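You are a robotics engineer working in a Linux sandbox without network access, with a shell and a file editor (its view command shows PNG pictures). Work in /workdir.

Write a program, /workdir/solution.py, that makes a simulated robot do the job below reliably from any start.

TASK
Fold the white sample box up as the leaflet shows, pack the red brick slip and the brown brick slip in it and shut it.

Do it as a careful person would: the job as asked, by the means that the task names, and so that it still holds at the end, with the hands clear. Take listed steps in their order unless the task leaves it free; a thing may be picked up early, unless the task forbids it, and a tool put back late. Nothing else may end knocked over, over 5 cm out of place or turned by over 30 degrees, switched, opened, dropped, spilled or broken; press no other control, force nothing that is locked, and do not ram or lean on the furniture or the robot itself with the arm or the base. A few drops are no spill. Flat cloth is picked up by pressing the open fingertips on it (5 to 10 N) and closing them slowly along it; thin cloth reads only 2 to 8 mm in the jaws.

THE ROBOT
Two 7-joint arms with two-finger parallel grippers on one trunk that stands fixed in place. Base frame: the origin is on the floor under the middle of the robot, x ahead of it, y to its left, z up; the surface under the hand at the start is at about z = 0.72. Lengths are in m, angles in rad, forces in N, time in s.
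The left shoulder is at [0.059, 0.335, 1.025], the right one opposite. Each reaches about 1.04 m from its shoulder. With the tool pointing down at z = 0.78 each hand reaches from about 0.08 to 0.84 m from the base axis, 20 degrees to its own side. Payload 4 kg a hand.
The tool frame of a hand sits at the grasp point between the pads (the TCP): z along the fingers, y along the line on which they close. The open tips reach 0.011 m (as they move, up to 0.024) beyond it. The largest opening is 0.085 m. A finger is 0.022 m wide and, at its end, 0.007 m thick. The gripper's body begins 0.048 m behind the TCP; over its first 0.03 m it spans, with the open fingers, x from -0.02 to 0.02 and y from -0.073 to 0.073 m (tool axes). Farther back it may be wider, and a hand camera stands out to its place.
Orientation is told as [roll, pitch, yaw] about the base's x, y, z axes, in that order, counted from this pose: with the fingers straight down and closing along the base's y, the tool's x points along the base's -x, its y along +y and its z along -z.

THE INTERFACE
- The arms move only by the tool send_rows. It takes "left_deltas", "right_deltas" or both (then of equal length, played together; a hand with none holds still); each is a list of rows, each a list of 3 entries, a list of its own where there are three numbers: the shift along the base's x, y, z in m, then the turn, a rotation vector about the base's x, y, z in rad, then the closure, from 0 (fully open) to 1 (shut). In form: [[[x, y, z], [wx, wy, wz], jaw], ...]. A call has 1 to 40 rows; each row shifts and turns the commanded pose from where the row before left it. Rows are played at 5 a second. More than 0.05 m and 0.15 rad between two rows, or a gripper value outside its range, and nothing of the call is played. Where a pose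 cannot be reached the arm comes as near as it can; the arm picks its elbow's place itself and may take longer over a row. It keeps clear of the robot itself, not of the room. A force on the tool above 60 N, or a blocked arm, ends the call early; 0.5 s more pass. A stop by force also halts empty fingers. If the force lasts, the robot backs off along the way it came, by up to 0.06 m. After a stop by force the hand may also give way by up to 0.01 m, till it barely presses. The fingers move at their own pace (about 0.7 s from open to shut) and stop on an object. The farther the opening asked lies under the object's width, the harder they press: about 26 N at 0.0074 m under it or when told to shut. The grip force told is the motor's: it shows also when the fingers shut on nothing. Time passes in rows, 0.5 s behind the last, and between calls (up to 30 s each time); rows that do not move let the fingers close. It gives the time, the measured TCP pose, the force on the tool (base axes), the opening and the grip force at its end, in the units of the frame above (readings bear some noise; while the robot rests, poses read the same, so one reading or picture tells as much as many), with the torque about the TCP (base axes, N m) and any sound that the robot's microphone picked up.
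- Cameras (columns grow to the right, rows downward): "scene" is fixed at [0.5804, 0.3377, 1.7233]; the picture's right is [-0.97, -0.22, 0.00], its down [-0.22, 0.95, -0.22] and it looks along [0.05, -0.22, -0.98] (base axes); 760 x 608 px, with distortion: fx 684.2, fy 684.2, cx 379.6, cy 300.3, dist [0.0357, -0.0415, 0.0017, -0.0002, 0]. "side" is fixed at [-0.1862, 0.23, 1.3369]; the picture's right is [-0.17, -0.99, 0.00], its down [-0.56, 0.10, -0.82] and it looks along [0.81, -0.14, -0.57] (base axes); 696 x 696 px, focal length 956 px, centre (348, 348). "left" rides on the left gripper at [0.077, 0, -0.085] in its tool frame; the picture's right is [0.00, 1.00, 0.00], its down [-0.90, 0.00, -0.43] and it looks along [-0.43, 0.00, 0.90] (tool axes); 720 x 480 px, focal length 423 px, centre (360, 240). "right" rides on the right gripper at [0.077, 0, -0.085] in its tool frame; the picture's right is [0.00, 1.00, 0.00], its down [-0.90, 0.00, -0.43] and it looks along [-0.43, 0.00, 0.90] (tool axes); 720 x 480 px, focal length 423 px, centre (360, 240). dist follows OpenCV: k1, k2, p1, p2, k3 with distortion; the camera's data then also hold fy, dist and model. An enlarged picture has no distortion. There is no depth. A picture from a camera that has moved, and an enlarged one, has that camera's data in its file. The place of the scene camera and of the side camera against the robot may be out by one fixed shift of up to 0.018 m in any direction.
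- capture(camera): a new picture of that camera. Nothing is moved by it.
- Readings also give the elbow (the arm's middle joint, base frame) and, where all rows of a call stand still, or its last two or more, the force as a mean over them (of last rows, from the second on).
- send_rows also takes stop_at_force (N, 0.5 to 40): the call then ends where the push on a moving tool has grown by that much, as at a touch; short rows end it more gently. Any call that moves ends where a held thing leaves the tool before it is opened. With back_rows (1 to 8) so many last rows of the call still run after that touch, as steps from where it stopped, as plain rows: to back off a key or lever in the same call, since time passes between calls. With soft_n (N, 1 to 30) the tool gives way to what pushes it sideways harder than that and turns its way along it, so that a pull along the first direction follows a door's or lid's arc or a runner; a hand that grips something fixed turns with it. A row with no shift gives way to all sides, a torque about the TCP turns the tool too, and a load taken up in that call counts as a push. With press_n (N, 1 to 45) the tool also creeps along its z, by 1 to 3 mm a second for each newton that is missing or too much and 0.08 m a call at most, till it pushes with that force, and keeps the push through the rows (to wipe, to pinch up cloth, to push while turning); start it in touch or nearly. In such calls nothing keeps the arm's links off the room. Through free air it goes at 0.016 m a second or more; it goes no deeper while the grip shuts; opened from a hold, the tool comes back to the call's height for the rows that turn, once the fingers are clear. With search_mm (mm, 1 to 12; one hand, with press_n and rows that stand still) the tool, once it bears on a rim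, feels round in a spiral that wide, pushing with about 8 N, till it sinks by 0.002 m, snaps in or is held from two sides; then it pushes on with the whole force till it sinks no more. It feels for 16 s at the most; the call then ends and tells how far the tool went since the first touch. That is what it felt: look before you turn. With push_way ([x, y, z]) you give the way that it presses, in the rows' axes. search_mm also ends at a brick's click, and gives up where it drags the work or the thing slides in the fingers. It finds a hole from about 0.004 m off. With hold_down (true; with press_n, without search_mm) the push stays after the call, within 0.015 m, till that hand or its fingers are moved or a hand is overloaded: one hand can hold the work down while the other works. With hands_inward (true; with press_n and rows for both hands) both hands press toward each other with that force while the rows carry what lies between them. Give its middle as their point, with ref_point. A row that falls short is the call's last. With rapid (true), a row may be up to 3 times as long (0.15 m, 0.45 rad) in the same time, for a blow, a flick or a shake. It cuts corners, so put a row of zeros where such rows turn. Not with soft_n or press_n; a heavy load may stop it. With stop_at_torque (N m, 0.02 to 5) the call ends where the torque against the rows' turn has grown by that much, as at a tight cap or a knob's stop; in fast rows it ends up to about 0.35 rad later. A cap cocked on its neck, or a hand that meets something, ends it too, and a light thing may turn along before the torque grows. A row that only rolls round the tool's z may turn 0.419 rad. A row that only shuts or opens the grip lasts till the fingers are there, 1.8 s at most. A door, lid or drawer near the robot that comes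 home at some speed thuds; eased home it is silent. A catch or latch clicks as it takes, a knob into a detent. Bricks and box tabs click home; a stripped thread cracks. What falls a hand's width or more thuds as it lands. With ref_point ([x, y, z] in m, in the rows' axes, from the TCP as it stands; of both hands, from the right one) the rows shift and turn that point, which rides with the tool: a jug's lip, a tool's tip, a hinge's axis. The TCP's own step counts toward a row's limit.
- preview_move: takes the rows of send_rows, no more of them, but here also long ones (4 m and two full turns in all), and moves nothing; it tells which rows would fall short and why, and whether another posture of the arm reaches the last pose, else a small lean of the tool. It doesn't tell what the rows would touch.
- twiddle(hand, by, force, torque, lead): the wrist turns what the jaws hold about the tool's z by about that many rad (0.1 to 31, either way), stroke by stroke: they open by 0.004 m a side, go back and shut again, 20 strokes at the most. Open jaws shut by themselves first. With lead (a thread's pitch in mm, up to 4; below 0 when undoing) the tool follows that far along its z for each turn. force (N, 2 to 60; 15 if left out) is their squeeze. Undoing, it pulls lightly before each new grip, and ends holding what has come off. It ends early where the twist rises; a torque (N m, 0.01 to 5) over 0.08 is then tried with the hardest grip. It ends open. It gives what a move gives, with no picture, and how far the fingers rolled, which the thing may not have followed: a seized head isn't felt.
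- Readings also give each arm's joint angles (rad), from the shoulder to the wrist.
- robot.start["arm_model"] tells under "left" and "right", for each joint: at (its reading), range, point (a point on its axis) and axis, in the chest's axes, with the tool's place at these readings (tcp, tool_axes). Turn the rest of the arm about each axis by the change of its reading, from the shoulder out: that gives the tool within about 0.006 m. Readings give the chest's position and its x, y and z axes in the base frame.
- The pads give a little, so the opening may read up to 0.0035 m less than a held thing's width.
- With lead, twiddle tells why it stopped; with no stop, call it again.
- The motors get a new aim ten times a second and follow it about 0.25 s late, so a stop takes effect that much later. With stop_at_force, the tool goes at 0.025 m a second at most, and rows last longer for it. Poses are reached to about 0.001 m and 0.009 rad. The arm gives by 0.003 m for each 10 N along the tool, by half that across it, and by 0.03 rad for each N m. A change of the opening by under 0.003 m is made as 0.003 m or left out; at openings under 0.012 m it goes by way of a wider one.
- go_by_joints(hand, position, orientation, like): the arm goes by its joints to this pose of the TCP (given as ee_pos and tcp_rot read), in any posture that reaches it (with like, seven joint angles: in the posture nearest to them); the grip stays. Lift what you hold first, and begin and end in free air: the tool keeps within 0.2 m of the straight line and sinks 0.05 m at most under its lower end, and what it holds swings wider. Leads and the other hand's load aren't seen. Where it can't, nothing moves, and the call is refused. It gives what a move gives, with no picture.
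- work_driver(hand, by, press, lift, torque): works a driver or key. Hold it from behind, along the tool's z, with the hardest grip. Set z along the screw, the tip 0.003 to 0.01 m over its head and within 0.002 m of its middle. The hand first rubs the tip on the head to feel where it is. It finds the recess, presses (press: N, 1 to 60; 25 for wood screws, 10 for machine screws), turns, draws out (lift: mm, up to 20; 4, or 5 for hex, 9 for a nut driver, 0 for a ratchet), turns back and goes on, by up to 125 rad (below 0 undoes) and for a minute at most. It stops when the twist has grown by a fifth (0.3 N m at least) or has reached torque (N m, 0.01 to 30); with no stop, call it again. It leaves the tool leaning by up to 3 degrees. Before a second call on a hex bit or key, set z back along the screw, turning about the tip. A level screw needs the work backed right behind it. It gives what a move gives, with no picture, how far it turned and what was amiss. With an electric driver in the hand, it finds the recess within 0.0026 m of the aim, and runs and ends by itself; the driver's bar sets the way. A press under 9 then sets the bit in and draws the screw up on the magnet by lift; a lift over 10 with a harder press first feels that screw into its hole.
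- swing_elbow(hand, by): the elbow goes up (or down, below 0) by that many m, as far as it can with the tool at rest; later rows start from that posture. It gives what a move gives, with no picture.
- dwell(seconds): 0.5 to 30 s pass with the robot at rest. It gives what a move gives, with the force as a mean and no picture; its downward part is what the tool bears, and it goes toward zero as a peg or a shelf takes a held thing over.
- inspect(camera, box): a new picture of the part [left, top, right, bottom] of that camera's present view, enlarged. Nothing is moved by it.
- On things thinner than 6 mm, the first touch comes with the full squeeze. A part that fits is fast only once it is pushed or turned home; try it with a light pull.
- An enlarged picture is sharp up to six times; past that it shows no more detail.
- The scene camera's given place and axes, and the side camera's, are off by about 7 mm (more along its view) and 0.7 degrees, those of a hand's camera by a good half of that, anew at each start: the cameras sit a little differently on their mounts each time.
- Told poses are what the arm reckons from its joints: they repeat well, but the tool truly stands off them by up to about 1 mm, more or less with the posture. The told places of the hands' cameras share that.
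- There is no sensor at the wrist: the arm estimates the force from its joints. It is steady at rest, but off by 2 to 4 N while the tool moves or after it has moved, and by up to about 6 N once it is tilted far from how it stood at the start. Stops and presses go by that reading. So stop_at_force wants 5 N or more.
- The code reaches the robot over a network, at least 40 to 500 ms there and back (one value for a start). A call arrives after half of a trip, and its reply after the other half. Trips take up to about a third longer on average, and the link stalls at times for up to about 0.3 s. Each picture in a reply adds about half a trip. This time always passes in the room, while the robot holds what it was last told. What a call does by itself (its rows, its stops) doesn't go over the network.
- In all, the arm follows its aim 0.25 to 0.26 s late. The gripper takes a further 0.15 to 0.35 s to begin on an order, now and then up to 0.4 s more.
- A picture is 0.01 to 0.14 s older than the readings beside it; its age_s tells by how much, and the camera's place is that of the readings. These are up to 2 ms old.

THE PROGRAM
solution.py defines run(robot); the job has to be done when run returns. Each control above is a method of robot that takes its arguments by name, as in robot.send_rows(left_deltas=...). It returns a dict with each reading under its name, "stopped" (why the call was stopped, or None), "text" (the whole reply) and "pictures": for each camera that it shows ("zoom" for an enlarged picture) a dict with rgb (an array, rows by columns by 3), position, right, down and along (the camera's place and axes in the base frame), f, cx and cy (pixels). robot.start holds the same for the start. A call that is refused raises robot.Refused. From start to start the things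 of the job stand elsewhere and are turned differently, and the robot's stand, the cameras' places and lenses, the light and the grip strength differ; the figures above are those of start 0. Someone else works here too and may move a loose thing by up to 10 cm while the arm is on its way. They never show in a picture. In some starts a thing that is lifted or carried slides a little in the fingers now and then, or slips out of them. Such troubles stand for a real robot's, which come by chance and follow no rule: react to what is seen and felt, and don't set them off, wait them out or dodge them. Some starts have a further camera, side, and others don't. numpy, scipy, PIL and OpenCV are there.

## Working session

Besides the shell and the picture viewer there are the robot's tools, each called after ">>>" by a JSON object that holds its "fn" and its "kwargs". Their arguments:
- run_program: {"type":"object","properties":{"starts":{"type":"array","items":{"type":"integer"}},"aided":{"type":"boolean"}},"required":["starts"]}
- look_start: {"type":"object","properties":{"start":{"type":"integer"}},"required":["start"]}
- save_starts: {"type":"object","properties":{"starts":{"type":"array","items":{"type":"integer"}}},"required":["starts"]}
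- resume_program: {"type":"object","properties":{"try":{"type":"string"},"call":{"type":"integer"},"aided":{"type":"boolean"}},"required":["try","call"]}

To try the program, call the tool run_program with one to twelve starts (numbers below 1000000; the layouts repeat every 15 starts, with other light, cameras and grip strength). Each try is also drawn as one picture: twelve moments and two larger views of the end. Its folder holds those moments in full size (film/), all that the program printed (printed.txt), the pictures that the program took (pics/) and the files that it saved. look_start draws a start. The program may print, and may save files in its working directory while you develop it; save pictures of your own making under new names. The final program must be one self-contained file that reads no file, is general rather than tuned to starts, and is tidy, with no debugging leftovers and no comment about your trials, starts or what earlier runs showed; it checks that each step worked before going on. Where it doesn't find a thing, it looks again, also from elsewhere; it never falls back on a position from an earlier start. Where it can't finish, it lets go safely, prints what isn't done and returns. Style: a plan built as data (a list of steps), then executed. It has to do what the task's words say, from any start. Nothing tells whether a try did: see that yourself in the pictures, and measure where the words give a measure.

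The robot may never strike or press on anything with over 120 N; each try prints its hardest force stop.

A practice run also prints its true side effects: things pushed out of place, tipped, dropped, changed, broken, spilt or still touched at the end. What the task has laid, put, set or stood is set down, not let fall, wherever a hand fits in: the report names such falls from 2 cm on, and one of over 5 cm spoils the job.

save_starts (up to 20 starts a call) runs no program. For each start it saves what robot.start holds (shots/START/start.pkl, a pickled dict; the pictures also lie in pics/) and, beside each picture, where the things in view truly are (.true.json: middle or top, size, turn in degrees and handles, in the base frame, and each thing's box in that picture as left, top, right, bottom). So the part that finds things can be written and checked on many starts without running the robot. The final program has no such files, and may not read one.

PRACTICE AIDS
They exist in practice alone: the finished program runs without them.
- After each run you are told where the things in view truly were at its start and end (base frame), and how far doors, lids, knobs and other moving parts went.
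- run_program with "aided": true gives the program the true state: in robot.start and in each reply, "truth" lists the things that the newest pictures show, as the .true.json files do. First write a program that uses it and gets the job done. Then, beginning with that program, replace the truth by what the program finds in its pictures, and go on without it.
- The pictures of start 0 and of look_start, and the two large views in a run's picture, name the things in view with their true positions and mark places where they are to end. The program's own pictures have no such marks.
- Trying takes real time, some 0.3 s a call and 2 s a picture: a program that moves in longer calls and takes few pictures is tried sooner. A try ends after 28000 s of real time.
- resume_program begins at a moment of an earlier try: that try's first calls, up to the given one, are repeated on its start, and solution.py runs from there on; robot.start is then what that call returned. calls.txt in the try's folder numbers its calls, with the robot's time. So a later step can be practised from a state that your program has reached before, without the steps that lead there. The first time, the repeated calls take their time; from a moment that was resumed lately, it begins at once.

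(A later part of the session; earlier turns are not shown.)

```bash
cd /workdir; ls; ls dev; wc -l dev/core.py dev/model.py dev/plan.py dev/see.py dev/eyes.py dev/job.py dev/steps.py dev/dbg.py dev/truth.py dev/e2.py; cat dev/b.sh; cat dev/e2.py; cat dev/steps.py
```

```text
dev
pics
runs
shots
solution.py
start0
v
b.sh
c1.py
c2.py
c3.py
c4.py
c5.py
c6.py
c7.py
c8.py
c9.py
core.py
core_063.bak
core_066.bak
dbg.py
drop.py
e1.py
e10.py
e2.py
e3.py
e4.py
e5.py
e6.py
e7.py
e8.py
e9.py
ed.py
el.py
el2.py
er.py
ex.py
eyes.py
eyes_056.bak
eyes_060.bak
eyes_063.bak
eyes_066.bak
fake.py
fitc.py
geo.py
job.py
job_054.bak
job_056.bak
job_060.bak
job_063.bak
job_066.bak
job_iwcrease.bak
job_wtcrease.bak
lib0.py
m.py
maps.py
mk.py
model.py
model_054.bak
model_066.bak
off.py
plan.py
plan_066.bak
poses.pkl
reg.py
rp.py
see.py
see_056.bak
see_060.bak
see_063.bak
see_066.bak
sheet.py
steps.py
steps_063.bak
steps_066.bak
sw.py
sw2.py
t1.py
t2.py
top.py
truth.py
vis.py
   231 dev/core.py
   185 dev/model.py
    77 dev/plan.py
   346 dev/see.py
   293 dev/eyes.py
   618 dev/job.py
    93 dev/steps.py
    23 dev/dbg.py
    70 dev/truth.py
     2 dev/e2.py
  1938 total
#!/bin/sh
cd /workdir; cat dev/core.py dev/model.py dev/plan.py dev/see.py dev/eyes.py dev/job.py dev/steps.py dev/dbg.py dev/truth.py dev/$1.py > solution.py; python3 -c "import ast;ast.parse(open('solution.py').read())"; date
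def run(robot):
    J = Dev(robot); print('left:', [s[0] for s in execute(J, PLAN)][:1])


# ---------------------------------------------------------------- the plan

def stands(least):
    return lambda job, name: job.box.angles[name] >= least


def front_raised(job):
    angles = job.box.angles
    return angles["wall top"] + angles["inner wall"] >= 60 and angles["front wall"] >= 7


def front_locked(job):
    return job.box.angles["front wall"] >= 80 and job.arms.clicks > 0


def lies_aside(job, colour):
    return job.packed(colour) and np.ptp(np.sign(job.box.local(job.slips[colour].edges())[:, 0])) == 0


def within_reach(job):
    return np.linalg.norm((job.box.at(0, 182) - LID_PLACE)[:2]) < 200


def lid_shut(job):
    return lid_lies_level(job.views, job.box)


def side_way(name):
    """A side that is bent far over presses its ears outward."""
    return {name: (0, 50, 110), **{name.replace("side", ear): (0, -15, -60) for ear in ("front ear", "back ear")}}


FRONT_WAY = {"front wall": (0, 0, 21, 51, 91), "wall top": (0, 6, 6, 33, 82), "inner wall": (0, 75, 75, 75, 100)}
LID_WAY = {"back wall": (0, 15, 50, 90, 92), "lid": (0, 0, 40, 55, 92)}

# What is done, how, to what; the angles that panels take on their way; how to tell that it worked.
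PLAN = [
    *[(f"fold the {name} up", Job.fold_side, (name,), side_way(name), stands(66)) for name in ("left side", "right side")],
    *[(f"fold the {name} in", Job.fold_ear, (name,), {name: (-80, 130)}, stands(66))
      for name in ("right back ear", "right front ear", "left front ear", "left back ear")],
    ("crease the front", Job.raise_front, (), FRONT_WAY, front_raised),
    ("roll the front over the ears and lock it", Job.roll_front, (), FRONT_WAY, front_locked),
    ("pack the red slip", Job.pack, ("red",), {}, Job.packed),
    ("push the red slip aside", Job.push_aside, ("red",), {}, lies_aside),
    ("pack the brown slip", Job.pack, ("brown",), {}, Job.packed),
    ("bring the lid within reach", Job.draw_near, (), {}, within_reach),
    *[(f"fold the {name} up", Job.fold_lid_flap, (name,), {name: (0, 130)}, stands(least))
      for name, least in (("right lid wing", 76), ("left lid wing", 76), ("lid flap", 48))],
    *[(f"have the {colour} slip in the box", Job.pack, (colour,), {}, Job.packed) for colour in SLIPS],
    ("crease the back wall", Job.crease_back, (), LID_WAY, lambda job: job.box.angles["back wall"] >= 5),
    ("shut the lid", Job.shut_lid, (), LID_WAY, lid_shut),
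]
TRIES = 5


def attempt(job, words, action, *arguments):
    """Tells whether an action ran to its end; if not, the hands let go."""
    try:
        action(job, *arguments)
        return True
    except (Failed, job.arms.robot.Refused) as trouble:
        print(f"{words}: {trouble}")
    try:
        job.let_go()
    except (Failed, job.arms.robot.Refused) as trouble:
        print(f"letting go: {trouble}")
    return False


def execute(job, plan):
    """Works through the plan, and gives the steps that are not done."""
    if not any(attempt(job, "find the things", Job.survey) for _ in range(TRIES)):
        return plan
    return execute_steps(job, plan)


def execute_steps(job, plan):
    for index, (words, action, arguments, way, worked) in enumerate(plan):
        job.tried = []
        for _ in range(TRIES):
            job.chosen = None
            attempt(job, words, action, *arguments)
            seen = any(attempt(job, "look at the box", Job.look, way) for _ in range(2))
            if seen and worked(job, *arguments):
                break
            if not seen:
                return plan[index:]
            job.tried += [job.chosen] if job.chosen else []
        else:
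            return plan[index:]
    return []
```

```bash
cd /workdir; cat dev/core.py dev/model.py
```

```text
import copy
import functools
import itertools
import re

import numpy as np
import cv2
from scipy.optimize import least_squares
from scipy.spatial.transform import Rotation

HANDS = ("left", "right")
UP = np.array([0.0, 0.0, 1.0])


class Failed(Exception):
    """A step did not work out."""


def other(hand):
    return HANDS[hand == "left"]


def side_of(hand):
    return 1 if hand == "left" else -1


def vec(*values):
    return np.array(values, float)


def unit(v):
    return v / np.maximum(np.linalg.norm(v, axis=-1, keepdims=True), 1e-9)


def heading(degrees):
    a = np.radians(degrees)
    return np.stack([np.cos(a), np.sin(a), np.zeros_like(a)], -1)


def turn(axis, degrees):
    return cv2.Rodrigues(np.asarray(axis, float) * np.radians(degrees))[0]


def wrap(degrees):
    return (degrees + 180.0) % 360.0 - 180.0


# ---------------------------------------------------------------- the hand
# A pose is [x, y, z, lean x, lean y, yaw, gap]: the point between the ends of the fingers, the way
# in which the hand leans from there, the side on which its camera stands, and the jaws' opening.

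OPEN = 85.0
FINGER_WIDTH, FINGER_THICKNESS = 22.0, 7.0
JOINT_STIFFNESS = vec(875, 875, 875, 875, 330, 330, 330)


def finger_length(gap):
    """How far the fingers end beyond the TCP; they swing on links as they open."""
    return np.sqrt(57.15 ** 2 - (np.asarray(gap) / 2 - 4.9) ** 2) * 0.964 - 31.3


def tool_axes(pose):
    pose = np.asarray(pose, float)
    flat = pose.reshape(-1, 7)
    x = heading(flat[:, 5])
    upright = np.stack([x, np.cross(-UP, x), np.broadcast_to(-UP, x.shape)], -1)
    lean = np.radians(np.stack([-flat[:, 4], flat[:, 3], 0 * flat[:, 3]], -1))
    return (Rotation.from_rotvec(lean).as_matrix() @ upright).reshape(pose.shape[:-1] + (3, 3))


def pose_of(point, axes, near, gap):
    """The pose with these tool axes whose yaw is the nearest to a given one."""
    lean = unit(-axes[:2, 2]) * np.degrees(np.arccos(np.clip(-axes[2, 2], -1, 1)))
    x = Rotation.from_rotvec(np.radians([lean[1], -lean[0], 0])).apply(axes[:, 0])
    return np.r_[point, lean, near + wrap(np.degrees(np.arctan2(x[1], x[0])) - near), gap]


def swung(pose, centre, rotation):
    return pose_of(centre + rotation @ (pose[:3] - centre), rotation @ tool_axes(pose), pose[5], pose[6])


def tcp_of(pose):
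    return pose[..., :3] - tool_axes(pose)[..., 2] * finger_length(pose[..., 6:7])


def tip_corners(pose):
    """Corners of the end of the shut fingers, from the pose's point."""
    corners = vec(*[(i * FINGER_WIDTH / 2, j * FINGER_THICKNESS, 0) for i in (-1, 1) for j in (-1, 1)])
    return corners @ tool_axes(pose).T


def placed(pose, point):
    return np.r_[point, pose[3:]]


def shifted(pose, by):
    return placed(pose, pose[:3] + by)


def gapped(pose, gap):
    return np.r_[pose[:6], gap]


def jaws_only(pose, gap):
    """The hand stays where it is; a row that does no more than this waits for the fingers."""
    return gapped(shifted(pose, tool_axes(pose)[:, 2] * (finger_length(gap) - finger_length(pose[6]))), gap)


class Arms:
    """Moves the hands along lists of poses and keeps what they last read."""

    def __init__(self, robot):
        self.robot = robot
        self.reply = robot.start
        self.aim, self.clicks = {}, 0
        self.settle(*HANDS)

    def pose(self, hand):
        axes = Rotation.from_euler("xyz", self.reply[hand + "_tcp_rot"]).as_matrix() @ np.diag([-1.0, 1.0, -1.0])
        tcp = 1000 * vec(*self.reply[hand + "_ee_pos"])
        gap = self.aim[hand][6] if hand in self.aim else min(self.width(hand), OPEN)
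        roll = np.degrees(self.reply[hand + "_joint angles"][6])
        near = self.aim[hand][5] if hand in self.aim else (-roll if hand == "left" else roll)
        return pose_of(tcp + axes[:, 2] * finger_length(gap), axes, near, gap)

    def force(self, hand):
        return vec(*self.reply[hand + "_contact_force"])

    def width(self, hand):
        return 1000 * self.reply[hand + "_width"]

    def give(self, hand):
        """How far the finger ends yield to a force on them, in mm per N."""
        model = self.robot.start["arm_model"][hand]
        points, axes = np.array(model["point"] + [model["tcp"]]), unit(np.array(model["axis"]))
        for i, change in enumerate(vec(*self.reply[hand + "_joint angles"]) - model["at"]):
            rotation = turn(axes[i], np.degrees(change))
            points[i + 1:] = (points[i + 1:] - points[i]) @ rotation.T + points[i]
            axes[i + 1:] = axes[i + 1:] @ rotation.T
        along = tool_axes(self.aim[hand])[:, 2]
        levers = np.cross(axes, points[7] + along * finger_length(0) / 1000 - points[:7])
        return 1000 * levers.T @ (levers / JOINT_STIFFNESS[:, None]) + 0.25 * np.outer(along, along)

    def settle(self, *hands):
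        """Counts further moves from where the hands stand."""
        for hand in hands:
            self.aim[hand] = self.pose(hand)

    @staticmethod
    def samples(start, ways, step):
        """The poses at the rows' ends; both hands come to their next goals together."""
        poses = {hand: [start[hand]] for hand in ways}
        for goals in zip(*ways.values()):
            legs = [(poses[hand][-1], goal) for hand, goal in zip(ways, goals)]
            length = max(np.linalg.norm(tcp_of(b) - tcp_of(a)) for a, b in legs)
            angle = max(np.linalg.norm((b - a)[3:5]) + abs(b[5] - a[5]) for a, b in legs)
            count = int(np.ceil(max(length / step, angle / 8.3, 1e-3)))
            for hand, (a, b) in zip(ways, legs):
                poses[hand] += [a + (b - a) * (i + 1) / count for i in range(count)]
        return {hand: np.array(p) for hand, p in poses.items()}

    @staticmethod
    def rows(poses):
        axes = tool_axes(poses)
        shifts = np.diff(tcp_of(poses), axis=0) / 1000
        turns = Rotation.from_matrix(axes[1:] @ axes[:-1].transpose(0, 2, 1)).as_rotvec()
        jaws = np.clip(1 - poses[1:, 6] / OPEN, 0, 1)
        return [[s.tolist(), t.tolist(), float(j)] for s, t, j in zip(shifts, turns, jaws)]

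    def move(self, ways, step=40.0, insist=3, **options):
        """Plays the ways of one hand or both, to their ends or to a touch that was asked for.

        insist: how often to go on where card has only slipped along between the jaws.
        """
        poses = self.samples(self.aim, ways, step)
        count = max(len(p) for p in poses.values())
        for first in range(0, count - 1, 40):
            part = {hand: p[first:first + 41] for hand, p in poses.items()}
            self.reply = self.robot.send_rows(**{h + "_deltas": self.rows(p) for h, p in part.items()}, **options)
            self.aim.update({hand: p[-1] for hand, p in part.items()})
            self.clicks += self.reply["text"].count("click")
            stop = self.reply["stopped"] or ""
            if stop or "as far as the arm can" in self.reply["text"]:
                aim, row = dict(self.aim), re.search(r"row (\d+)", stop)
                self.settle(*(HANDS if stop else ways))
                if "stop_at_force" in options:
                    return
                if not insist or "left the tool" not in stop:
                    raise Failed(stop or "a hand could not get there")
                done = min(first + int(row.group(1)) if row else first + 40, count - 1)
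                rest = {h: list(poses[h][done:]) if h in poses else [aim[h]] * (count - done) for h in HANDS}
                return self.move(rest, step * 1.01, insist - 1, **options)

    def straighten(self, hand):
        """Takes the arm of an upright hand by its joints to the posture with the elbow on top."""
        line = self.aim[hand][:3] - SHOULDERS[hand]
        side, ahead = side_of(hand), np.degrees(np.arctan2(line[1], line[0]))
        like = np.radians([-side * ahead, 30, 0, 70, 0, 80, side * (ahead - self.aim[hand][5])])
        self.reply = self.robot.go_by_joints(hand=hand, position=list(self.reply[hand + "_ee_pos"]),
                                             orientation=list(self.reply[hand + "_tcp_rot"]), like=like.tolist())
        self.settle(hand)

    def raise_elbows(self, hands):
        """Swings elbows that have drifted to the side back on top, where the plans take them to be."""
        for hand in hands:
            top = posture(hand, self.pose(hand))[0][-1]
            if np.linalg.norm(1000 * vec(*self.reply[hand + "_elbow"]) - top) > 65:
                self.reply = self.robot.swing_elbow(hand=hand, by=0.15)

    def lower(self, hand, pose):
        """Lowers a hand to a pose, or till it bears on something; gives by how much it stays above the pose."""
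        for _ in range(2):
            self.move({hand: [pose]}, step=5, stop_at_force=11)
            if self.pose(hand)[2] < pose[2] + 6:
                break
        return self.pose(hand)[2] - pose[2]

    def balls(self, camera):
        """Centres and radii of balls that cover what a camera may see of the hands and arms as they stand."""
        balls = []
        for hand in HANDS:
            pose = self.pose(hand)
            centres = posture(hand, pose)[0][:len(BALLS)]
            if hand == camera:
                fingers = np.c_[centres, BALLS[:, 3] + 3][:2 * len(FINGER_BALLS)]
                balls += [fingers, (fingers[2:] + fingers[:-2]) / 2, fingers[:2] + np.r_[tool_axes(pose) @ (6, 0, 8), -5]]
                continue
            elbow = 1000 * vec(*self.reply[hand + "_elbow"])
            arm = np.vstack([np.linspace(centres[WRIST_BALL], elbow, 7), np.linspace(elbow, SHOULDERS[hand], 9)])
            balls += [np.c_[centres, BALLS[:, 3] + 4], np.c_[arm, [62] * len(arm)]]
        return np.vstack(balls)


# ---------------------------------------------------------------- the things
# The box's frame: origin on the table under the middle of the floor, y toward the lid, x to the right.
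# Each panel: its parent, the way out from its hinge, the hinge's distance that way, its flat outline.

TABLE = 720.0
CARD = 3.0
CREASE = 250.0
SLIPS = ("red", "brown")


def mirrored(outline):
    return [(-x, y) for x, y in reversed(outline)]


def symmetric(half):
    return half + mirrored(half)


SIDE = [(81.5, -70.6), (121, -70.6), (121, 70.6), (81.5, 70.6)]
FRONT_EAR = [(84.5, -70.6), (84.5, -120), (109.5, -120), (119, -99.5), (119, -70.6)]
BACK_EAR = [(84.5, 70.6), (119, 70.6), (119, 95.5), (109, 116.2), (84.5, 116.2)]
WING = [(77.2, 118.5), (84, 120.4), (93, 128), (101.4, 140), (107.3, 152), (107.3, 232.3), (77.2, 243.8)]
PANELS = {
    "floor": (None, None, None, symmetric([(81.5, -74), (81.5, 74)])),
    "right side": ("floor", (1, 0), 81.5, SIDE),
    "left side": ("floor", (-1, 0), 81.5, mirrored(SIDE)),
    "right front ear": ("right side", (0, -1), 70.6, FRONT_EAR),
    "left front ear": ("left side", (0, -1), 70.6, mirrored(FRONT_EAR)),
    "right back ear": ("right side", (0, 1), 70.6, BACK_EAR),
    "left back ear": ("left side", (0, 1), 70.6, mirrored(BACK_EAR)),
    "front wall": ("floor", (0, -1), 74.0, symmetric([(83.5, -113.3), (83.5, -74)])),
    "wall top": ("front wall", (0, -1), 113.3, symmetric([(79, -120), (79, -113.3)])),
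    "inner wall": ("wall top", (0, -1), 120.0,
                   symmetric([(28, -156.5), (30, -159.5), (59, -159.5), (61, -156.5), (76, -156.5), (79, -120)])),
    "back wall": ("floor", (0, 1), 74.0, symmetric([(81.5, 74), (81.5, 113.2)])),
    "lid": ("back wall", (0, 1), 113.2, symmetric([(77.2, 113.2), (77.2, 251.2)])),
    "right lid wing": ("lid", (1, 0), 77.2, WING),
    "left lid wing": ("lid", (-1, 0), 77.2, mirrored(WING)),
    "lid flap": ("lid", (0, 1), 251.2, symmetric([(71, 251.2), (60, 281)])),
}


def along_outline(outline, spacing):
    """Points spread along a closed outline, and the outward normals there."""
    corners = np.array(outline, float)
    points, normals = [], []
    for a, b in zip(corners, np.roll(corners, -1, 0)):
        count = max(int(np.linalg.norm(b - a) / spacing + 0.5), 1)
        points += [a + (b - a) * (i + 0.5) / count for i in range(count)]
        normals += [unit(vec(b[1] - a[1], a[0] - b[0]))] * count
    return np.array(points), np.array(normals)


@functools.lru_cache(None)
def rim(outline, thickness):
    """Points along the edges of both faces of a slab, and the way that the edge runs at each."""
    points, normals = along_outline(outline, 7)
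    return (np.vstack([np.c_[points, [face * thickness / 2] * len(points)] for face in (-1, 1)]),
            np.tile(np.cross(UP, np.c_[normals, [0] * len(points)]), (2, 1)))


@functools.lru_cache(None)
def bounds(outline, thickness):
    """The outward normals of the planes that bound a slab, and how far out they lie."""
    corners = cv2.convexHull(np.float32(outline))[:, 0]
    normals = (np.roll(corners, -1, 0) - corners)[:, ::-1] * (1, -1)
    return np.vstack([np.pad(normals, ((0, 0), (0, 1))), UP, -UP]), np.r_[(normals * corners).sum(1), thickness / 2, thickness / 2]


@functools.lru_cache(None)
def blank():
    """The flat box short of its cut edges, in cells of a quarter of a millimetre around the middle one."""
    cells = np.zeros((2401, 2401), np.uint8)
    for *_, outline in PANELS.values():
        cv2.fillPoly(cells, [np.int32(4 * np.array(outline) + 1200.5)], 1)
    return cv2.erode(cells, np.ones((3, 3))) > 0


class Thing:
    """Something made of slabs, each a rotation, a shift, a flat outline and a thickness."""
    JOINTS = ()

    def __init__(self, origin, yaw, angles=None):
        self.origin, self.yaw = np.array(origin, float), float(yaw)
        self.angles = {**dict.fromkeys(self.JOINTS, 0.0), **(angles or {})}

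    def folded(self, angles):
        return type(self)(self.origin, self.yaw, {**self.angles, **angles})

    def moved(self, x, y, yaw=0.0):
        thing = copy.copy(self)
        thing.origin, thing.yaw = self.origin + (x, y, 0), self.yaw + yaw
        return thing

    def way(self, x, y, z=0.0):
        return turn(UP, self.yaw) @ vec(x, y, z)

    def at(self, x, y, z=0.0):
        return self.origin + self.way(x, y, z)

    def local(self, points):
        return (points - self.origin) @ turn(UP, self.yaw)

    def plain(self, flat):
        return True

    def solids(self):
        """The corners of each slab."""
        return [np.array([(x, y, z) for x, y in outline for z in (-thickness / 2, thickness / 2)]) @ rotation.T + shift
                for rotation, shift, outline, thickness in self.slabs()]

    def edges(self):
        """Points along the upper edges of all slabs."""
        return np.vstack([along_outline(outline, 14)[0] @ rotation[:, :2].T + shift + UP * thickness / 2
                          for rotation, shift, outline, thickness in self.slabs()])

    def standing(self):
        points = self.edges()
        return points[points[:, 2] > TABLE + 9.5]


class Slip(Thing):
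    """Its origin lies under its middle, as low as its lowest corner."""
    LENGTH, WIDTH, HEIGHT = 92.0, 50.0, 20.0
    JOINTS = ("pitch", "roll")

    def slabs(self):
        rotation = turn(UP, self.yaw) @ turn((0, 1, 0), self.angles["pitch"]) @ turn((1, 0, 0), self.angles["roll"])
        middle = self.origin + UP * (abs(rotation[2]) @ (self.LENGTH, self.WIDTH, self.HEIGHT)) / 2
        return [(rotation, middle, symmetric([(self.LENGTH / 2, -self.WIDTH / 2), (self.LENGTH / 2, self.WIDTH / 2)]), self.HEIGHT)]

    def face(self):
        """The way that its upper face looks."""
        normal = self.slabs()[0][0][:, 2]
        return normal * np.copysign(1, normal[2])


class Leaflet(Thing):
    """Its origin is the middle of its foot; it faces along its -y and leans back."""
    WIDTH, SLOPE, LEAN = 420.0, 293.0, 25.0

    def slabs(self):
        rotation = turn(UP, self.yaw) @ turn((1, 0, 0), 90 - self.LEAN)
        return [(rotation, self.origin, symmetric([(self.WIDTH / 2, 0), (self.WIDTH / 2, self.SLOPE)]), 1.0)]

    def distance(self, points):
        """From its face and from all that is behind it."""
        x, up, ahead = np.moveaxis((points - self.origin) @ self.slabs()[0][0], -1, 0)
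        return np.linalg.norm(np.maximum([abs(x) - self.WIDTH / 2, up - self.SLOPE, ahead], 0), axis=0)


class Box(Thing):
    """Where the box lies and how far each panel is folded."""
    JOINTS = tuple(PANELS)

    def plain(self, flat):
        x, y = np.int32(np.clip(4 * flat + 1200.5, 0, 2400)).T
        return blank()[y, x]

    @staticmethod
    def family(names):
        """The numbers of these panels and of all that hang on them."""
        names = set(names)
        for name, (parent, *_) in PANELS.items():
            names |= {name} if parent in names else set()
        return [i for i, name in enumerate(PANELS) if name in names]

    def frames(self):
        """For each panel the rotation and shift that take its flat points (z = 0 in mid-card) into the room."""
        frames = {"floor": (turn(UP, self.yaw), self.origin + UP * CARD / 2)}
        for name, (parent, out, distance, _) in PANELS.items():
            if parent:
                rotation, shift = frames[parent]
                hinge, fold = vec(*out, 0) * distance, turn((out[1], -out[0], 0), self.angles[name])
                frames[name] = rotation @ fold, shift + rotation @ (hinge - fold @ hinge)
        return frames

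    def on(self, name, points, height=0.0):
        rotation, shift = self.frames()[name]
        return np.asarray(points, float) @ rotation[:, :2].T + rotation[:, 2] * height + shift

    def slabs(self):
        return [(*frame, PANELS[name][3], CARD) for name, frame in self.frames().items()]
```

```bash
cd /workdir; dev/b.sh e2; cat dev/dbg.py dev/truth.py; cat dev/plan.py; cat dev/eyes.py
```

```text
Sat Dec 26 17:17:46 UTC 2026

import pickle, sys
class Spy:
    """dev only: logs every reply, keeps the truth"""
    def __init__(s, robot):
        s.r = robot; s.start = robot.start; s.T = {}; s.Refused = robot.Refused; s.n = 0; s.note(robot.start)
    def note(s, r):
        for t in r.get('truth') or []: s.T[t['name'].replace('white sample box ', '')] = t
    def __getattr__(s, name):
        def call(**kw):
            r = getattr(s.r, name)(**kw); s.note(r); s.n += 1
            if name == 'send_rows' and not OFF: open('joints.txt', 'a').write(' '.join('%.4f' % v for h in HANDS for k in ('_ee_pos', '_tcp_rot', '_joint angles', '_elbow') for v in r[h + k]) + '\n')
            ex = [l for l in r['text'].split('\n') if l and not l.startswith(('left_', 'right_', 'time_s', 'chest', 'stops so far', 'left joints', 'right joints'))]
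            if ex and name not in ('capture', 'inspect') and not OFF: log('  [%d]' % s.n, ' | '.join(ex)[:220])
            return r
        return call
OFF = False
def log(*a):
    if OFF: print(*a)
    else: print(*a, file=open('log.txt', 'a'))
def r0(a): return '[' + ','.join('%.0f' % v for v in a).replace('-0,', '0,') + ']'
def r1(a): return '[' + ','.join('%.1f' % v for v in a) + ']'
def short(k): return ''.join(w[0] for w in k.split()) if k != 'lid' else 'lid'

ARM = None
class Dev(Job):
    seen = {}; way = None; shots = None; TRUE = True; verbose = False
    def __init__(s, robot):
        s.robot = robot = Spy(robot); s.data = []
        Job.__init__(s, robot)
        move = s.arms.move
        def logged(ways, *a, **k):
            try: return move(ways, *a, **k)
            finally:
                f = sys._getframe(1); A = s.arms
                if s.box and not OFF and f.f_code.co_name != 'move':
                    B = turn(UP, s.box.yaw)
                    log(' #%d t=%.0f %s:%d' % (s.robot.n, A.reply['time_s'], f.f_code.co_name, f.f_lineno), *['%s%s F%s w%.0f' % (h[0], r0(s.box.local(A.pose(h)[:3])), r0(A.force(h) @ B), A.width(h)) for h in HANDS], 'room %.0f' % f.f_locals['room'] if f.f_code.co_name == 'travel' else '', s.changes())
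        s.arms.move = logged
    last = {}
    def changes(s):
        if 'white sample box' not in s.robot.T: return ''
        t = s.true_box(); now = {**{short(k): v for k, v in t.angles.items() if k in s.robot.T}, 'X': t.origin[0], 'Y': t.origin[1], 'A': t.yaw}
        ch = {k: v for k, v in now.items() if abs(v - s.last.get(k, 0)) > 1.9}; s.last = {**s.last, **ch}
        return ' '.join('%s=%.0f' % kv for kv in ch.items())
    def true_box(s):
        b = s.robot.T['white sample box']
        return Box(vec(1000 * b['centre'][0], 1000 * b['centre'][1], TABLE), b['yaw'], {**(s.box.angles if s.box else {}), **{k: t['now'] for k, t in s.robot.T.items() if k in PANELS}})
    def report(s, tag):
        if 'white sample box' not in s.robot.T: 
            ch = ' '.join('%s=%d' % (short(k), v) for k, v in s.box.angles.items() if abs(v - s.seen.get(k, 0)) > 3); s.seen = dict(s.box.angles)
            return log('%s t=%.0f box%s' % (tag, s.arms.reply['time_s'], r0([*s.box.origin[:2], s.box.yaw])), ch, *['%s%s' % (c, r0([*s.box.local(v.origin)[:2], wrap(v.yaw - s.box.yaw)])) for c, v in s.slips.items()])
        t = s.true_box(); now = {k: round(v) for k, v in t.angles.items()}
        ch = ' '.join('%s=%d%+d' % (short(k), v, round(s.box.angles[k] - v)) for k, v in now.items() if abs(v - s.seen.get(k, 0)) > 2 or abs(s.box.angles[k] - v) > 6); s.seen = {k: v if abs(v - s.seen.get(k, 0)) > 2 else s.seen.get(k, 0) for k, v in now.items()}
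        sl = ['%s%s e%.0f' % (c, r0(s.box.local(v.origin)[:2]), np.linalg.norm(v.origin[:2] - 1000 * vec(*s.robot.T[c + ' brick slip']['centre'][:2]))) for c, v in s.slips.items() if c + ' brick slip' in s.robot.T]
        log('%s t=%.0f box%s err%s %.1f' % (tag, s.arms.reply['time_s'], r0([*t.origin[:2], t.yaw]), r1(t.local(s.box.origin)[:2]), wrap(s.box.yaw - t.yaw)), ch, *sl)
    def view(s, name):
        v = Job.view(s, name)
        if not OFF:
            t = s.true_box() if 'white sample box' in s.robot.T else None
            s.data.append(dict(call=s.robot.n, cam=name, by=[sys._getframe(i).f_code.co_name for i in (1, 2, 3, 4)], balls=s.arms.balls(name), errors={k: (c.error.copy(), c.hues) for k, c in s.cameras.items()},
                               belief=s.box and (s.box.origin.copy(), s.box.yaw, dict(s.box.angles)), truth=t and (t.origin, t.yaw, t.angles), way=s.way,
                               slips={c: s.robot.T.get(c + ' brick slip') for c in SLIPS}))
            pickle.dump(s.data, open('data.pkl', 'wb'))
        return v
    def share(s, *a, **k):
        h, w, hold = Job.share(s, *a, **k)
        log('  share', h, r0(s.box.local(w[0, :3])), r0(w[0, 3:6]), 'hold', r0(s.box.local(hold[0, :3])), r0(hold[0, 3:6]), 'room %.0f' % room_between(posture(h, w)[0], posture(other(h), hold)[0]).min())
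        return h, w, hold
    def choose(s, *a, **k):
        h, w = Job.choose(s, *a, **k); log('  choose', sys._getframe(1).f_code.co_name, h, r0(w[0, :6]), r0(w[-1, :6])); return h, w
_locate = locate
def locate(views, box, way):
    r = _locate(views, box, way); f = sys._getframe(1)
    if not OFF: log(' ~ locate', f.f_code.co_name, 'good %d bad %d shift %.1f' % (r[1], r[2], np.linalg.norm(r[0].origin - box.origin)))
    return r
_look, _survey, _attempt = Watcher.look, Watcher.survey, attempt
def look(s, way): s.way = way; _look(s, way); s.report('LOOK')
def survey(s):
    _survey(s); s.report('SURVEY'); log('  cams', *[k + r1(c.error) for k, c in s.cameras.items()])
    if not OFF: pickle.dump(dict(errors={k: (c.error, c.hues) for k, c in s.cameras.items()}, table={k: (v if k not in ('grid', 'leaflet') else vars(v)) for k, v in vars(s.table).items()}), open('survey.pkl', 'wb'))
def attempt(job, words, action, *a):
    if words != 'look at the box': log('== %s (call %d)' % (words, job.robot.n))
    return _attempt(job, words, action, *a)
Job.look, Job.survey = look, survey
_print = print
def print(*a, **k):
    if not k and not OFF: _print('!!', *a, file=open('log.txt', 'a'))
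    _print(*a, **k)
_tilted = find_tilted_slip
def find_tilted_slip(views, colour, near):
    s = _tilted(views, colour, near); J = sys._getframe(1).f_locals['self']; t = J.robot.T.get(colour + ' brick slip')
    log('  tilted', colour, r0(J.box.local(s.slabs()[0][1])), r0([wrap(s.yaw - J.box.yaw), *s.angles.values()]), t and 'true %s yaw %.0f tilt %s' % (r0(J.box.local(1000 * vec(*t['centre']))), wrap(t['yaw'] - J.box.yaw), t['tilt'])); return s


# ---------------------------------------------------------------- room for the arms
# Balls that cover a hand, as x, y, z from the TCP and radius; those off the middle in y move with the jaws.

SHOULDERS = {"left": vec(59, 335, 1025), "right": vec(59, -335, 1025)}
UPPER_ARM, FOREARM, WRIST = 421.0, 314.0, 309.5
FINGER_BALLS = [(0, 4, 12, 12), (0, 6, -6, 13), (0, 16, -26, 17), (0, 34, -44, 17), (0, 48, -62, 17)]
BODY_BALLS = [(0, 0, -62, 30), (0, 0, -95, 44), (0, 0, -135, 46), (0, 0, -180, 48), (0, 0, -225, 48), (0, 0, -268, 50),
              (0, 0, -310, 54), (80, 0, -90, 27), (55, 0, -108, 18), (56, 26, -165, 26), (56, -26, -165, 26),
              (-50, 0, -105, 22), (-50, 0, -125, 22)]
BALLS = np.array([(x, s * y, z, r) for x, y, z, r in FINGER_BALLS for s in (1, -1)] + BODY_BALLS, float)
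SPREAD = np.array([s * k for k in (0.5, 0.5, 0.45, 0.28, 0.12) for s in (1, -1)] + [0] * len(BODY_BALLS))
WRIST_BALL = 2 * len(FINGER_BALLS) + 6
RADII = np.r_[BALLS[:, 3], [50] * 4]


def posture(hand, poses):
    """For each pose: the centres of the balls that cover hand and forearm, and the arm's ease there (below 0: none).

    An arm lacks ease near the ends of its joints, and where the upper arm stands upright or the wrist is straight.
    """
    axes, tcp = tool_axes(poses), tcp_of(poses)
    along = axes[..., 2]
    wrist = tcp - WRIST * along
    line = wrist - SHOULDERS[hand]
    span = np.linalg.norm(line, axis=-1, keepdims=True)
    ahead = np.clip((span ** 2 + UPPER_ARM ** 2 - FOREARM ** 2) / (2 * span), 0, UPPER_ARM)
    rise = unit(UP - unit(line) * unit(line)[..., 2:])
    elbow = SHOULDERS[hand] + unit(line) * ahead + rise * np.sqrt(UPPER_ARM ** 2 - ahead ** 2)
    forearm, knuckle = unit(wrist - elbow), np.cross(unit(line), rise)
    hinge = np.cross(along, forearm)
    pitch = (hinge * knuckle).sum(-1, keepdims=True)
    bend = np.degrees(np.arctan2(pitch[..., 0], (forearm * along).sum(-1)))
    hinge = hinge * np.sign(pitch) + 0.25 * knuckle
    roll = np.degrees(np.arctan2((hinge * axes[..., 0]).sum(-1), (hinge * axes[..., 1]).sum(-1)))
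    twist = poses[..., 5] - np.degrees(np.arctan2(line[..., 1], line[..., 0]))
    stoop = np.degrees(np.arccos(unit(line)[..., 2]) - np.arccos(ahead[..., 0] / UPPER_ARM))
    limits = [(712 - span[..., 0]) / 2, span[..., 0] - 330, 104 - bend, 158 - abs(roll), 165 - abs(twist), 1.5 * (stoop - 6)]
    ease = np.min(limits + [np.maximum(bend / 1.4, 0.1)], 0)
    local = BALLS[:, :3] + SPREAD[:, None] * vec(0, 1, 0) * poses[..., None, 6:7]
    balls = tcp[..., None, :] + np.einsum("...ij,...kj->...ki", axes, local)
    arm = wrist[..., None, :] + (elbow - wrist)[..., None, :] * vec(0.2, 0.45, 0.7, 1)[:, None]
    return np.concatenate([balls, arm], -2), ease


def distances(a, b):
    """Between all points of a and all of b, over their last but one axes."""
    squares = (a * a).sum(-1)[..., :, None] + (b * b).sum(-1)[..., None, :] - 2 * a @ np.swapaxes(b, -1, -2)
    return np.sqrt(np.maximum(squares, 0))


def room_between(balls, others):
    return (distances(balls, others) - RADII[:, None] - RADII).min((-1, -2))


def room_from(points, balls, skip=0):
    if not len(points):
        return np.full(balls.shape[:-2], 999.0)
    return (distances(balls[..., skip:, :], points).min(-1) - RADII[skip:]).min(-1)


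def in_sight(poses, points):
    """For each pose: the share of the points that the hand's camera has in its picture, clear of the fingers."""
    x, y, z = np.moveaxis((points - tcp_of(poses)[:, None]) @ tool_axes(poses) - (77, 0, -85), -1, 0)
    right, down = abs(y / (0.9 * z - 0.43 * x)), (-0.9 * x - 0.43 * z) / (0.9 * z - 0.43 * x)
    return ((right < 0.8) & (-0.53 < down) & (down < np.where(right > 0.22, 0.25, 0.04))).mean(1)


def stances(leans, yaws, gap=0.0):
    """Poses without a place, for all leans and all yaws and their full turns."""
    yaws = [wrap(yaw) + more for yaw in yaws for more in (-360, 0, 360) if abs(wrap(yaw) + more) < 215]
    return np.array([(0, 0, 0, lean[0], lean[1], yaw, gap) for lean in leans for yaw in yaws], float)


def leans_around(sizes, count=12):
    return [size * heading(a) for size in sizes for a in (np.arange(count) * 360.0 / count if size else [0.0])]


# ---------------------------------------------------------------- getting about

HOVER = 12.0
CLEAR = 80.0
ROOM = 20.0
MOST_OFFSET = 33.0
RIGHTMOST = -450.0
NOTHING = np.zeros((0, 3))
WAITING = {"left": [(480, 580, 1020), (450, 440, 920), (370, 420, 880)],
           "right": [(490, -290, 1010), (390, -310, 900), (400, -340, 820)]}


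def lowest(pose):
    return -tip_corners(pose)[:, 2].min()


class Mover:
    """Chooses postures and ways for the hands among the things that are known."""

    def __init__(self, robot):
        self.arms = Arms(robot)
        self.box, self.table, self.slips = None, None, {}
        self.tried, self.chosen = [], None

    def room_from_things(self, balls):
        room = balls[..., 1] - RIGHTMOST
        if self.table and self.table.leaflet:
            room = np.minimum(room, self.table.leaflet.distance(balls))
        return (room - RADII).min(-1)

    def rate(self, hand, poses, edges=NOTHING, skip=0):
        """Cost of each row of poses for a hand (infinite where it can't be), and the balls that it fills."""
        balls, ease = posture(hand, poses)
        raised = poses + np.outer(poses[..., 2] < TABLE + 70, np.r_[80 * UP, 0, 0, 0, 0]).reshape(poses.shape)
        ease = np.minimum(ease, posture(hand, raised)[1] + 4).min(1)
        room = np.minimum(self.room_from_things(balls).min(1), room_from(edges, balls, skip).min(1) + 4)
        cost = abs(poses[:, 0, 5] - self.arms.aim[hand][5]) / 200 - np.minimum(ease, 15) / 10 - np.minimum(room, 20) / 10
        for tried_by, yaw in self.tried:
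            cost += 1.2 * (tried_by == hand) * (abs(poses[:, 0, 5] - yaw) < 45)
        return np.where((ease > 0) & (room > 5), cost, np.inf), balls

    def choose(self, work, shapes=()):
        """Chooses the hand, and the row of poses, for work that takes one hand."""
        edges = np.vstack([shape.standing() for shape in shapes] + [NOTHING])
        costs = [self.rate(hand, work, edges, 8)[0] + np.linalg.norm(work[..., 3:5], axis=-1).mean(1) / 6
                 + abs(np.diff(work[..., 5])).sum(1) / 200 for hand in HANDS]
        if not np.isfinite(costs).any():
            raise Failed("no hand can get there")
        hand, row = np.unravel_index(np.argmin(costs), np.shape(costs))
        self.chosen = HANDS[hand], work[row, 0, 5]
        return HANDS[hand], work[row]

    def share(self, work, spots, shapes, lean=(0, 0, 0), holds=None, hands=HANDS):
        """Chooses which hand works and which holds, and how each leans.

        work: rows of poses, any one of which would do the work; spots: where the other hand may press.
        """
        edges = np.vstack([shape.standing() for shape in shapes] + [NOTHING])
        if holds is None:
            holds = stances(leans_around((0, 12, 22, 32, 42)), np.arange(0, 360, 30))
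            holds = holds[abs((holds[:, 3:5] * heading(holds[:, 5] + 90)[:, :2]).sum(1)) < 17]
            holds[:, 2] = [lowest(pose) for pose in holds]
        spots = np.reshape(spots, (len(spots), -1, 3))
        holds = np.vstack([holds.reshape(len(holds), -1, 7) + np.pad(spot, ((0, 0), (0, 4))) for spot in spots])
        best = (np.inf,)
        for hand in hands:
            work_cost, work_balls = self.rate(hand, work, edges, 8)
            work_cost += np.linalg.norm(work[:, 0, 3:5] - lean[:2], axis=1) / 10
            hold_cost, hold_balls = self.rate(other(hand), holds, edges)
            hold_cost += (holds[:, 0, 3:5] ** 2).sum(1) / 700
            usable = np.argsort(hold_cost)[:min(np.isfinite(hold_cost).sum(), 600)]
            for i in np.argsort(work_cost)[:30]:
                if not len(usable) or work_cost[i] + hold_cost[usable[0]] - 4 >= best[0]:
                    break
                room = room_between(hold_balls[usable], work_balls[i]).min(1)
                apart = (work_balls[i, 0, :, 1] - hold_balls[usable, 0, :, 1]) * side_of(hand)
                crossed = np.maximum(100 - apart[:, WRIST_BALL], 0) + np.maximum(-apart[:, 0], 0)
                tight = np.maximum(30 - room, 0) ** 2 / 50
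                cost = work_cost[i] + hold_cost[usable] - np.minimum(room, 36) / 9 + tight + crossed / 40
                cost[(room < 12) | (apart[:, WRIST_BALL] < 0)] = np.inf
                if cost.min() < best[0]:
                    best = cost.min(), hand, work[i], holds[usable[cost.argmin()]]
        if len(best) == 1:
            raise Failed("the hands find no room")
        self.chosen = best[1], best[2][0, 5]
        return best[1:]

    def room_along(self, ways, start):
        """The least room that the hands have on their ways, from each other and from things."""
        poses = self.arms.samples(start, ways, 25.0)
        balls, room = {}, 999.0
        for hand in HANDS:
            balls[hand], ease = posture(hand, poses[hand])
            room = min(room, self.room_from_things(balls[hand]).min() + 10, 3 * (ease.min() - min(ease[0], 0)) + 45)
        return min(room, room_between(*balls.values()).min()), len(poses["left"])

    def travel(self, goals, level=None):
        """Takes one hand or both up, over and down to their goals by the shortest way that is free."""
        level = level or max(TABLE + CLEAR, self.box.edges()[:, 2].max() + 30)
        self.arms.raise_elbows(goals)
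        self.arms.settle(*goals)
        now = {hand: self.arms.pose(hand) for hand in HANDS}
        random = np.random.default_rng(0)

        def raised(poses):
            lift = max(level - min(poses[hand][2] for hand in goals), 0)
            return {**now, **{h: shifted(poses[h], UP * np.clip(level + 70 - poses[h][2], 0, lift)) for h in goals}}

        first, last, end = raised(now), raised(goals), {**now, **goals}

        def via(hand, share, swerve):
            pose = first[hand] + (last[hand] - first[hand]) * share
            pose[3:5] *= random.choice([0.0, 1.0])
            return shifted(pose, swerve)

        def detours():
            yield []
            for hand in goals:
                yield [{**first, hand: last[hand]}]
            for count in range(400):
                size, stops = min(60 + 2 * count, 260), 1 + count % 3
                swerves = {h: size * random.random() * random.uniform((-1, 0, 0), (0.3, 1, 0.7)) * (1, side_of(h), 1) for h in HANDS}
                shares = {h: np.sort(np.clip(random.uniform(-0.5, 1.5, stops), 0, 1)) for h in goals}
                yield [{**now, **{h: via(h, shares[h][i], swerves[h]) for h in goals}} for i in range(stops)]

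        def room_at(poses):
            return self.room_along({hand: [poses[hand]] for hand in HANDS}, poses)[0]

        best = (np.inf, -1.0, None)
        wanted = min([ROOM] + [room_at(poses) - 2 for poses in (now, first, last, end)])
        for count, stages in enumerate(detours()):
            ways = {h: [stage[h] for stage in [first] + stages + [last, end]] for h in HANDS}
            room, rows = self.room_along(ways, now)
            best = min(best, (rows + 4 * max(wanted - room, 0), room, ways), key=lambda option: option[0])
            if best[1] >= wanted and not 2 < count < 60:
                break
        _, room, ways = best
        if room < min(0, room_at(now) - 2):
            raise Failed("the hands find no free way")
        self.arms.move({hand: ways[hand] for hand in goals}, step=48)
        self.arms.raise_elbows(goals)

    def upright(self, hand, point):
        """The pose at a point that asks the least turning of an idle hand."""
        line = point - SHOULDERS[hand]
        ahead = np.degrees(np.arctan2(line[1], line[0]))
        return np.r_[point, 0, 0, np.clip(self.arms.aim[hand][5], ahead - 130, ahead + 130), 0]

    def aside(self, hand, way):
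        """Where a hand waits while the other goes along a way."""
        poses = np.array([self.upright(hand, vec(*place)) for place in WAITING[hand]])[:, None]
        cost, balls = self.rate(hand, poses)
        room = room_between(balls, posture(other(hand), np.reshape(way, (-1, 7)))[0]).min(1)
        return poses[np.argmin(cost - np.minimum(room, 80) / 10), 0]

    def unwind(self):
        """Brings an arm whose shoulder or wrist has turned over back into its usual posture."""
        for hand in HANDS:
            joints = np.degrees(self.arms.reply[hand + "_joint angles"])
            if min(joints[1], joints[5]) < 0 or abs(joints[2]) > 75:
                self.travel({h: self.upright(h, vec(520, 80 + 300 * side_of(h), 1070)) for h in HANDS})
                self.arms.straighten(hand)


# ---------------------------------------------------------------- keeping track of things

class Watcher(Mover):
    """Finds the things, and keeps what is known of them up to date."""

    def __init__(self, robot):
        super().__init__(robot)
        self.cameras = {name: Camera((0.4, 4) if name in HANDS else (0.7, 14)) for name in robot.start["pictures"]}
        self.views, self.doubtful = [], set()

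    def view(self, name):
        picture = self.arms.robot.capture(camera=name)["pictures"][name]
        view = View(self.cameras[name], picture, self.arms.balls(name))
        if view.camera.hues is None:
            guess_hues(view)
        return view

    def wide_views(self):
        """Views of the whole table, one after the other for as long as more are asked for."""
        for name in ("scene", "side", "scene"):
            if name in self.cameras:
                self.travel({hand: self.upright(hand, vec(*WAITING[hand][0])) for hand in HANDS}, 1010)
                yield self.view(name)
        self.travel({hand: vec(560, 40 + 130 * side_of(hand), 1030, 0, 0, 0, 0) for hand in HANDS}, 1010)
        yield from map(self.view, HANDS)

    def overlook(self, points, height=210.0, turned=False):
        """Views of these points from both hands, side by side above them."""
        goals, (x, y, _) = {}, points.mean(0)
        height = max(TABLE + height, self.box.edges()[:, 2].max() + 50)
        for hand in HANDS:
            side, now = side_of(hand), self.arms.aim[hand][5]
            yaws = [yaw for yaw in range(-180, 181, 30) if side * heading(yaw)[1] > -0.6 and not (turned and abs(wrap(yaw - now)) < 130)]
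            poses = vec(*[(x + ahead, y + 125 * side, height + more, 0, 0, yaw, 0)
                          for ahead in range(-270, 121, 30) for more in (0, 90) for yaw in yaws])
            cost = self.rate(hand, poses[:, None])[0] + (poses[:, 2] - height) / 20 - 8 * in_sight(poses, points)
            if not np.isfinite(cost).any():
                raise Failed("the hands cannot get above the box")
            goals[hand] = poses[cost.argmin()]
        self.travel(goals)
        return [self.view(hand) for hand in HANDS]

    def survey(self):
        """Finds the flat box, the table and the slips, and learns from far and near views how the cameras sit."""
        for camera in self.cameras.values():
            camera.error = np.zeros(6)
        for wide in self.wide_views():
            score, rough = find_box(wide, Box(vec(550, 50, TABLE), 0), 350, range(-180, 180, 6))
            if score > 0.3:
                break
        else:
            raise Failed("the flat box is nowhere to be seen")
        learn_hues(wide, rough)
        self.box, self.table = rough, Table(wide, rough)
        rim = np.vstack([rough.on(name, along_outline(PANELS[name][3], 14)[0]) for name in PANELS if name not in ("floor", "lid")])
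        views = self.overlook(rim, 235)
        _, box = max((find_box(view, rough, 130, range(-30, 31, 6)) for view in views), key=lambda found: found[0])
        for view in views:
            learn_hues(view, box)
        wide.camera.error[3:] += wide.mount[0] @ (box.origin - rough.origin)
        views += self.overlook(rim, 190, turned=True)
        box, *_ = fit(views + [wide], faces, box, (14, 8), {view.camera: None for view in views + [wide]})
        views += self.overlook(rim, 60)
        box, good, bad = fit(views + [wide], faces, box, (12, 6, 4, 3), {view.camera: None for view in views + [wide]})
        if good < 2.5 * bad or np.linalg.norm(wide.camera.error[3:]) > 55:
            raise Failed("the views of the box do not agree")
        self.box, self.table = box, Table(wide, box)
        for colour in SLIPS:
            self.spot_slip(colour, [wide], vec(500, 0), 380)

    def spot_slip(self, colour, views, near, reach, roll=0):
        """Looks for a slip around a point; tells whether it was seen."""
        slip = Slip(np.r_[near[:2], TABLE], 0, {"roll": roll})
        score, slip = max((find_slip(view, colour, slip, reach) for view in views), key=lambda found: found[0])
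        if score > 0.5:
            self.slips[colour] = Slip(slip.origin + UP * CARD * self.box.plain(self.box.local(slip.origin)[:2]), slip.yaw)
        return score > 0.5

    def seek_slip(self, colour):
        """Looks all over the table for a slip whose place is not known."""
        for roll in (0, 90):
            if colour in self.slips or any(self.spot_slip(colour, [view], vec(500, 0), 380, roll) for view in self.wide_views()):
                return
            self.doubtful.add(colour)
        raise Failed(f"the {colour} slip is nowhere to be seen")

    def look(self, way):
        """Measures where the box lies, how far the panels of a way have been folded, and where the slips lie."""
        self.unwind()
        wide_views = self.wide_views()
        for last in (False, False, True):
            shapes = stages(self.box, way)
            points = [shape.on(name, along_outline(PANELS[name][3], 14)[0]) for shape in (shapes[0], shapes[-1]) for name in way or ["floor"]]
            views = self.overlook(np.vstack(points + [self.box.edges()[::8]]))
            box, good, bad = locate(views, self.box, way)
            in_place = np.linalg.norm(box.origin - self.box.origin) < 6
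            if good > max((0.9 if in_place else 1.6) * bad, 40) or last:
                break
            wide = next(wide_views)
            score, rough = max((find_box(wide, shape, 170, range(-48, 49, 6)) for shape in shapes), key=lambda found: found[0])
            self.box = rough if score > 0.25 else self.box
        if good < max(0.7 * bad, 40):
            raise Failed("the box is nowhere to be seen")
        self.box, self.views = box, views
        for colour in SLIPS:
            self.spot_slip(colour, views, self.slips.get(colour, self.box).origin, 130)

    def has_moved(self, views):
        """Tells whether these views show the box elsewhere than it was seen, and goes by them if so."""
        box, good, bad = locate(views, self.box, {})
        moved = good > max(bad, 40) and np.linalg.norm(box.origin - self.box.origin) > 12
        self.box = box if moved else self.box
        return moved

    def approach(self, goals, way=None):
        """Takes the hands to their goals, and makes sure on the way that the things still lie where they were seen."""
        arms = self.arms
        lift = UP * max(TABLE + 95 - min(pose[2] for pose in goals.values()), 0)
        self.travel({hand: shifted(goals[hand], lift) if hand in goals else self.aside(hand, way) for hand in HANDS})
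        if self.has_moved([self.view(hand) for hand in goals]):
            raise Failed("the box no longer lies where it was seen")
        idle = {hand: arms.force(hand) for hand in goals}
        arms.move({hand: [pose] for hand, pose in goals.items()})
        if any((arms.force(hand) - idle[hand])[2] > 6.5 for hand in goals):
            self.doubtful.update(name for name, slip in self.slips.items()
                                 if any(np.linalg.norm(pose[:2] - slip.origin[:2]) < 150 for pose in goals.values()))
            raise Failed("something lies under the fingers")
```

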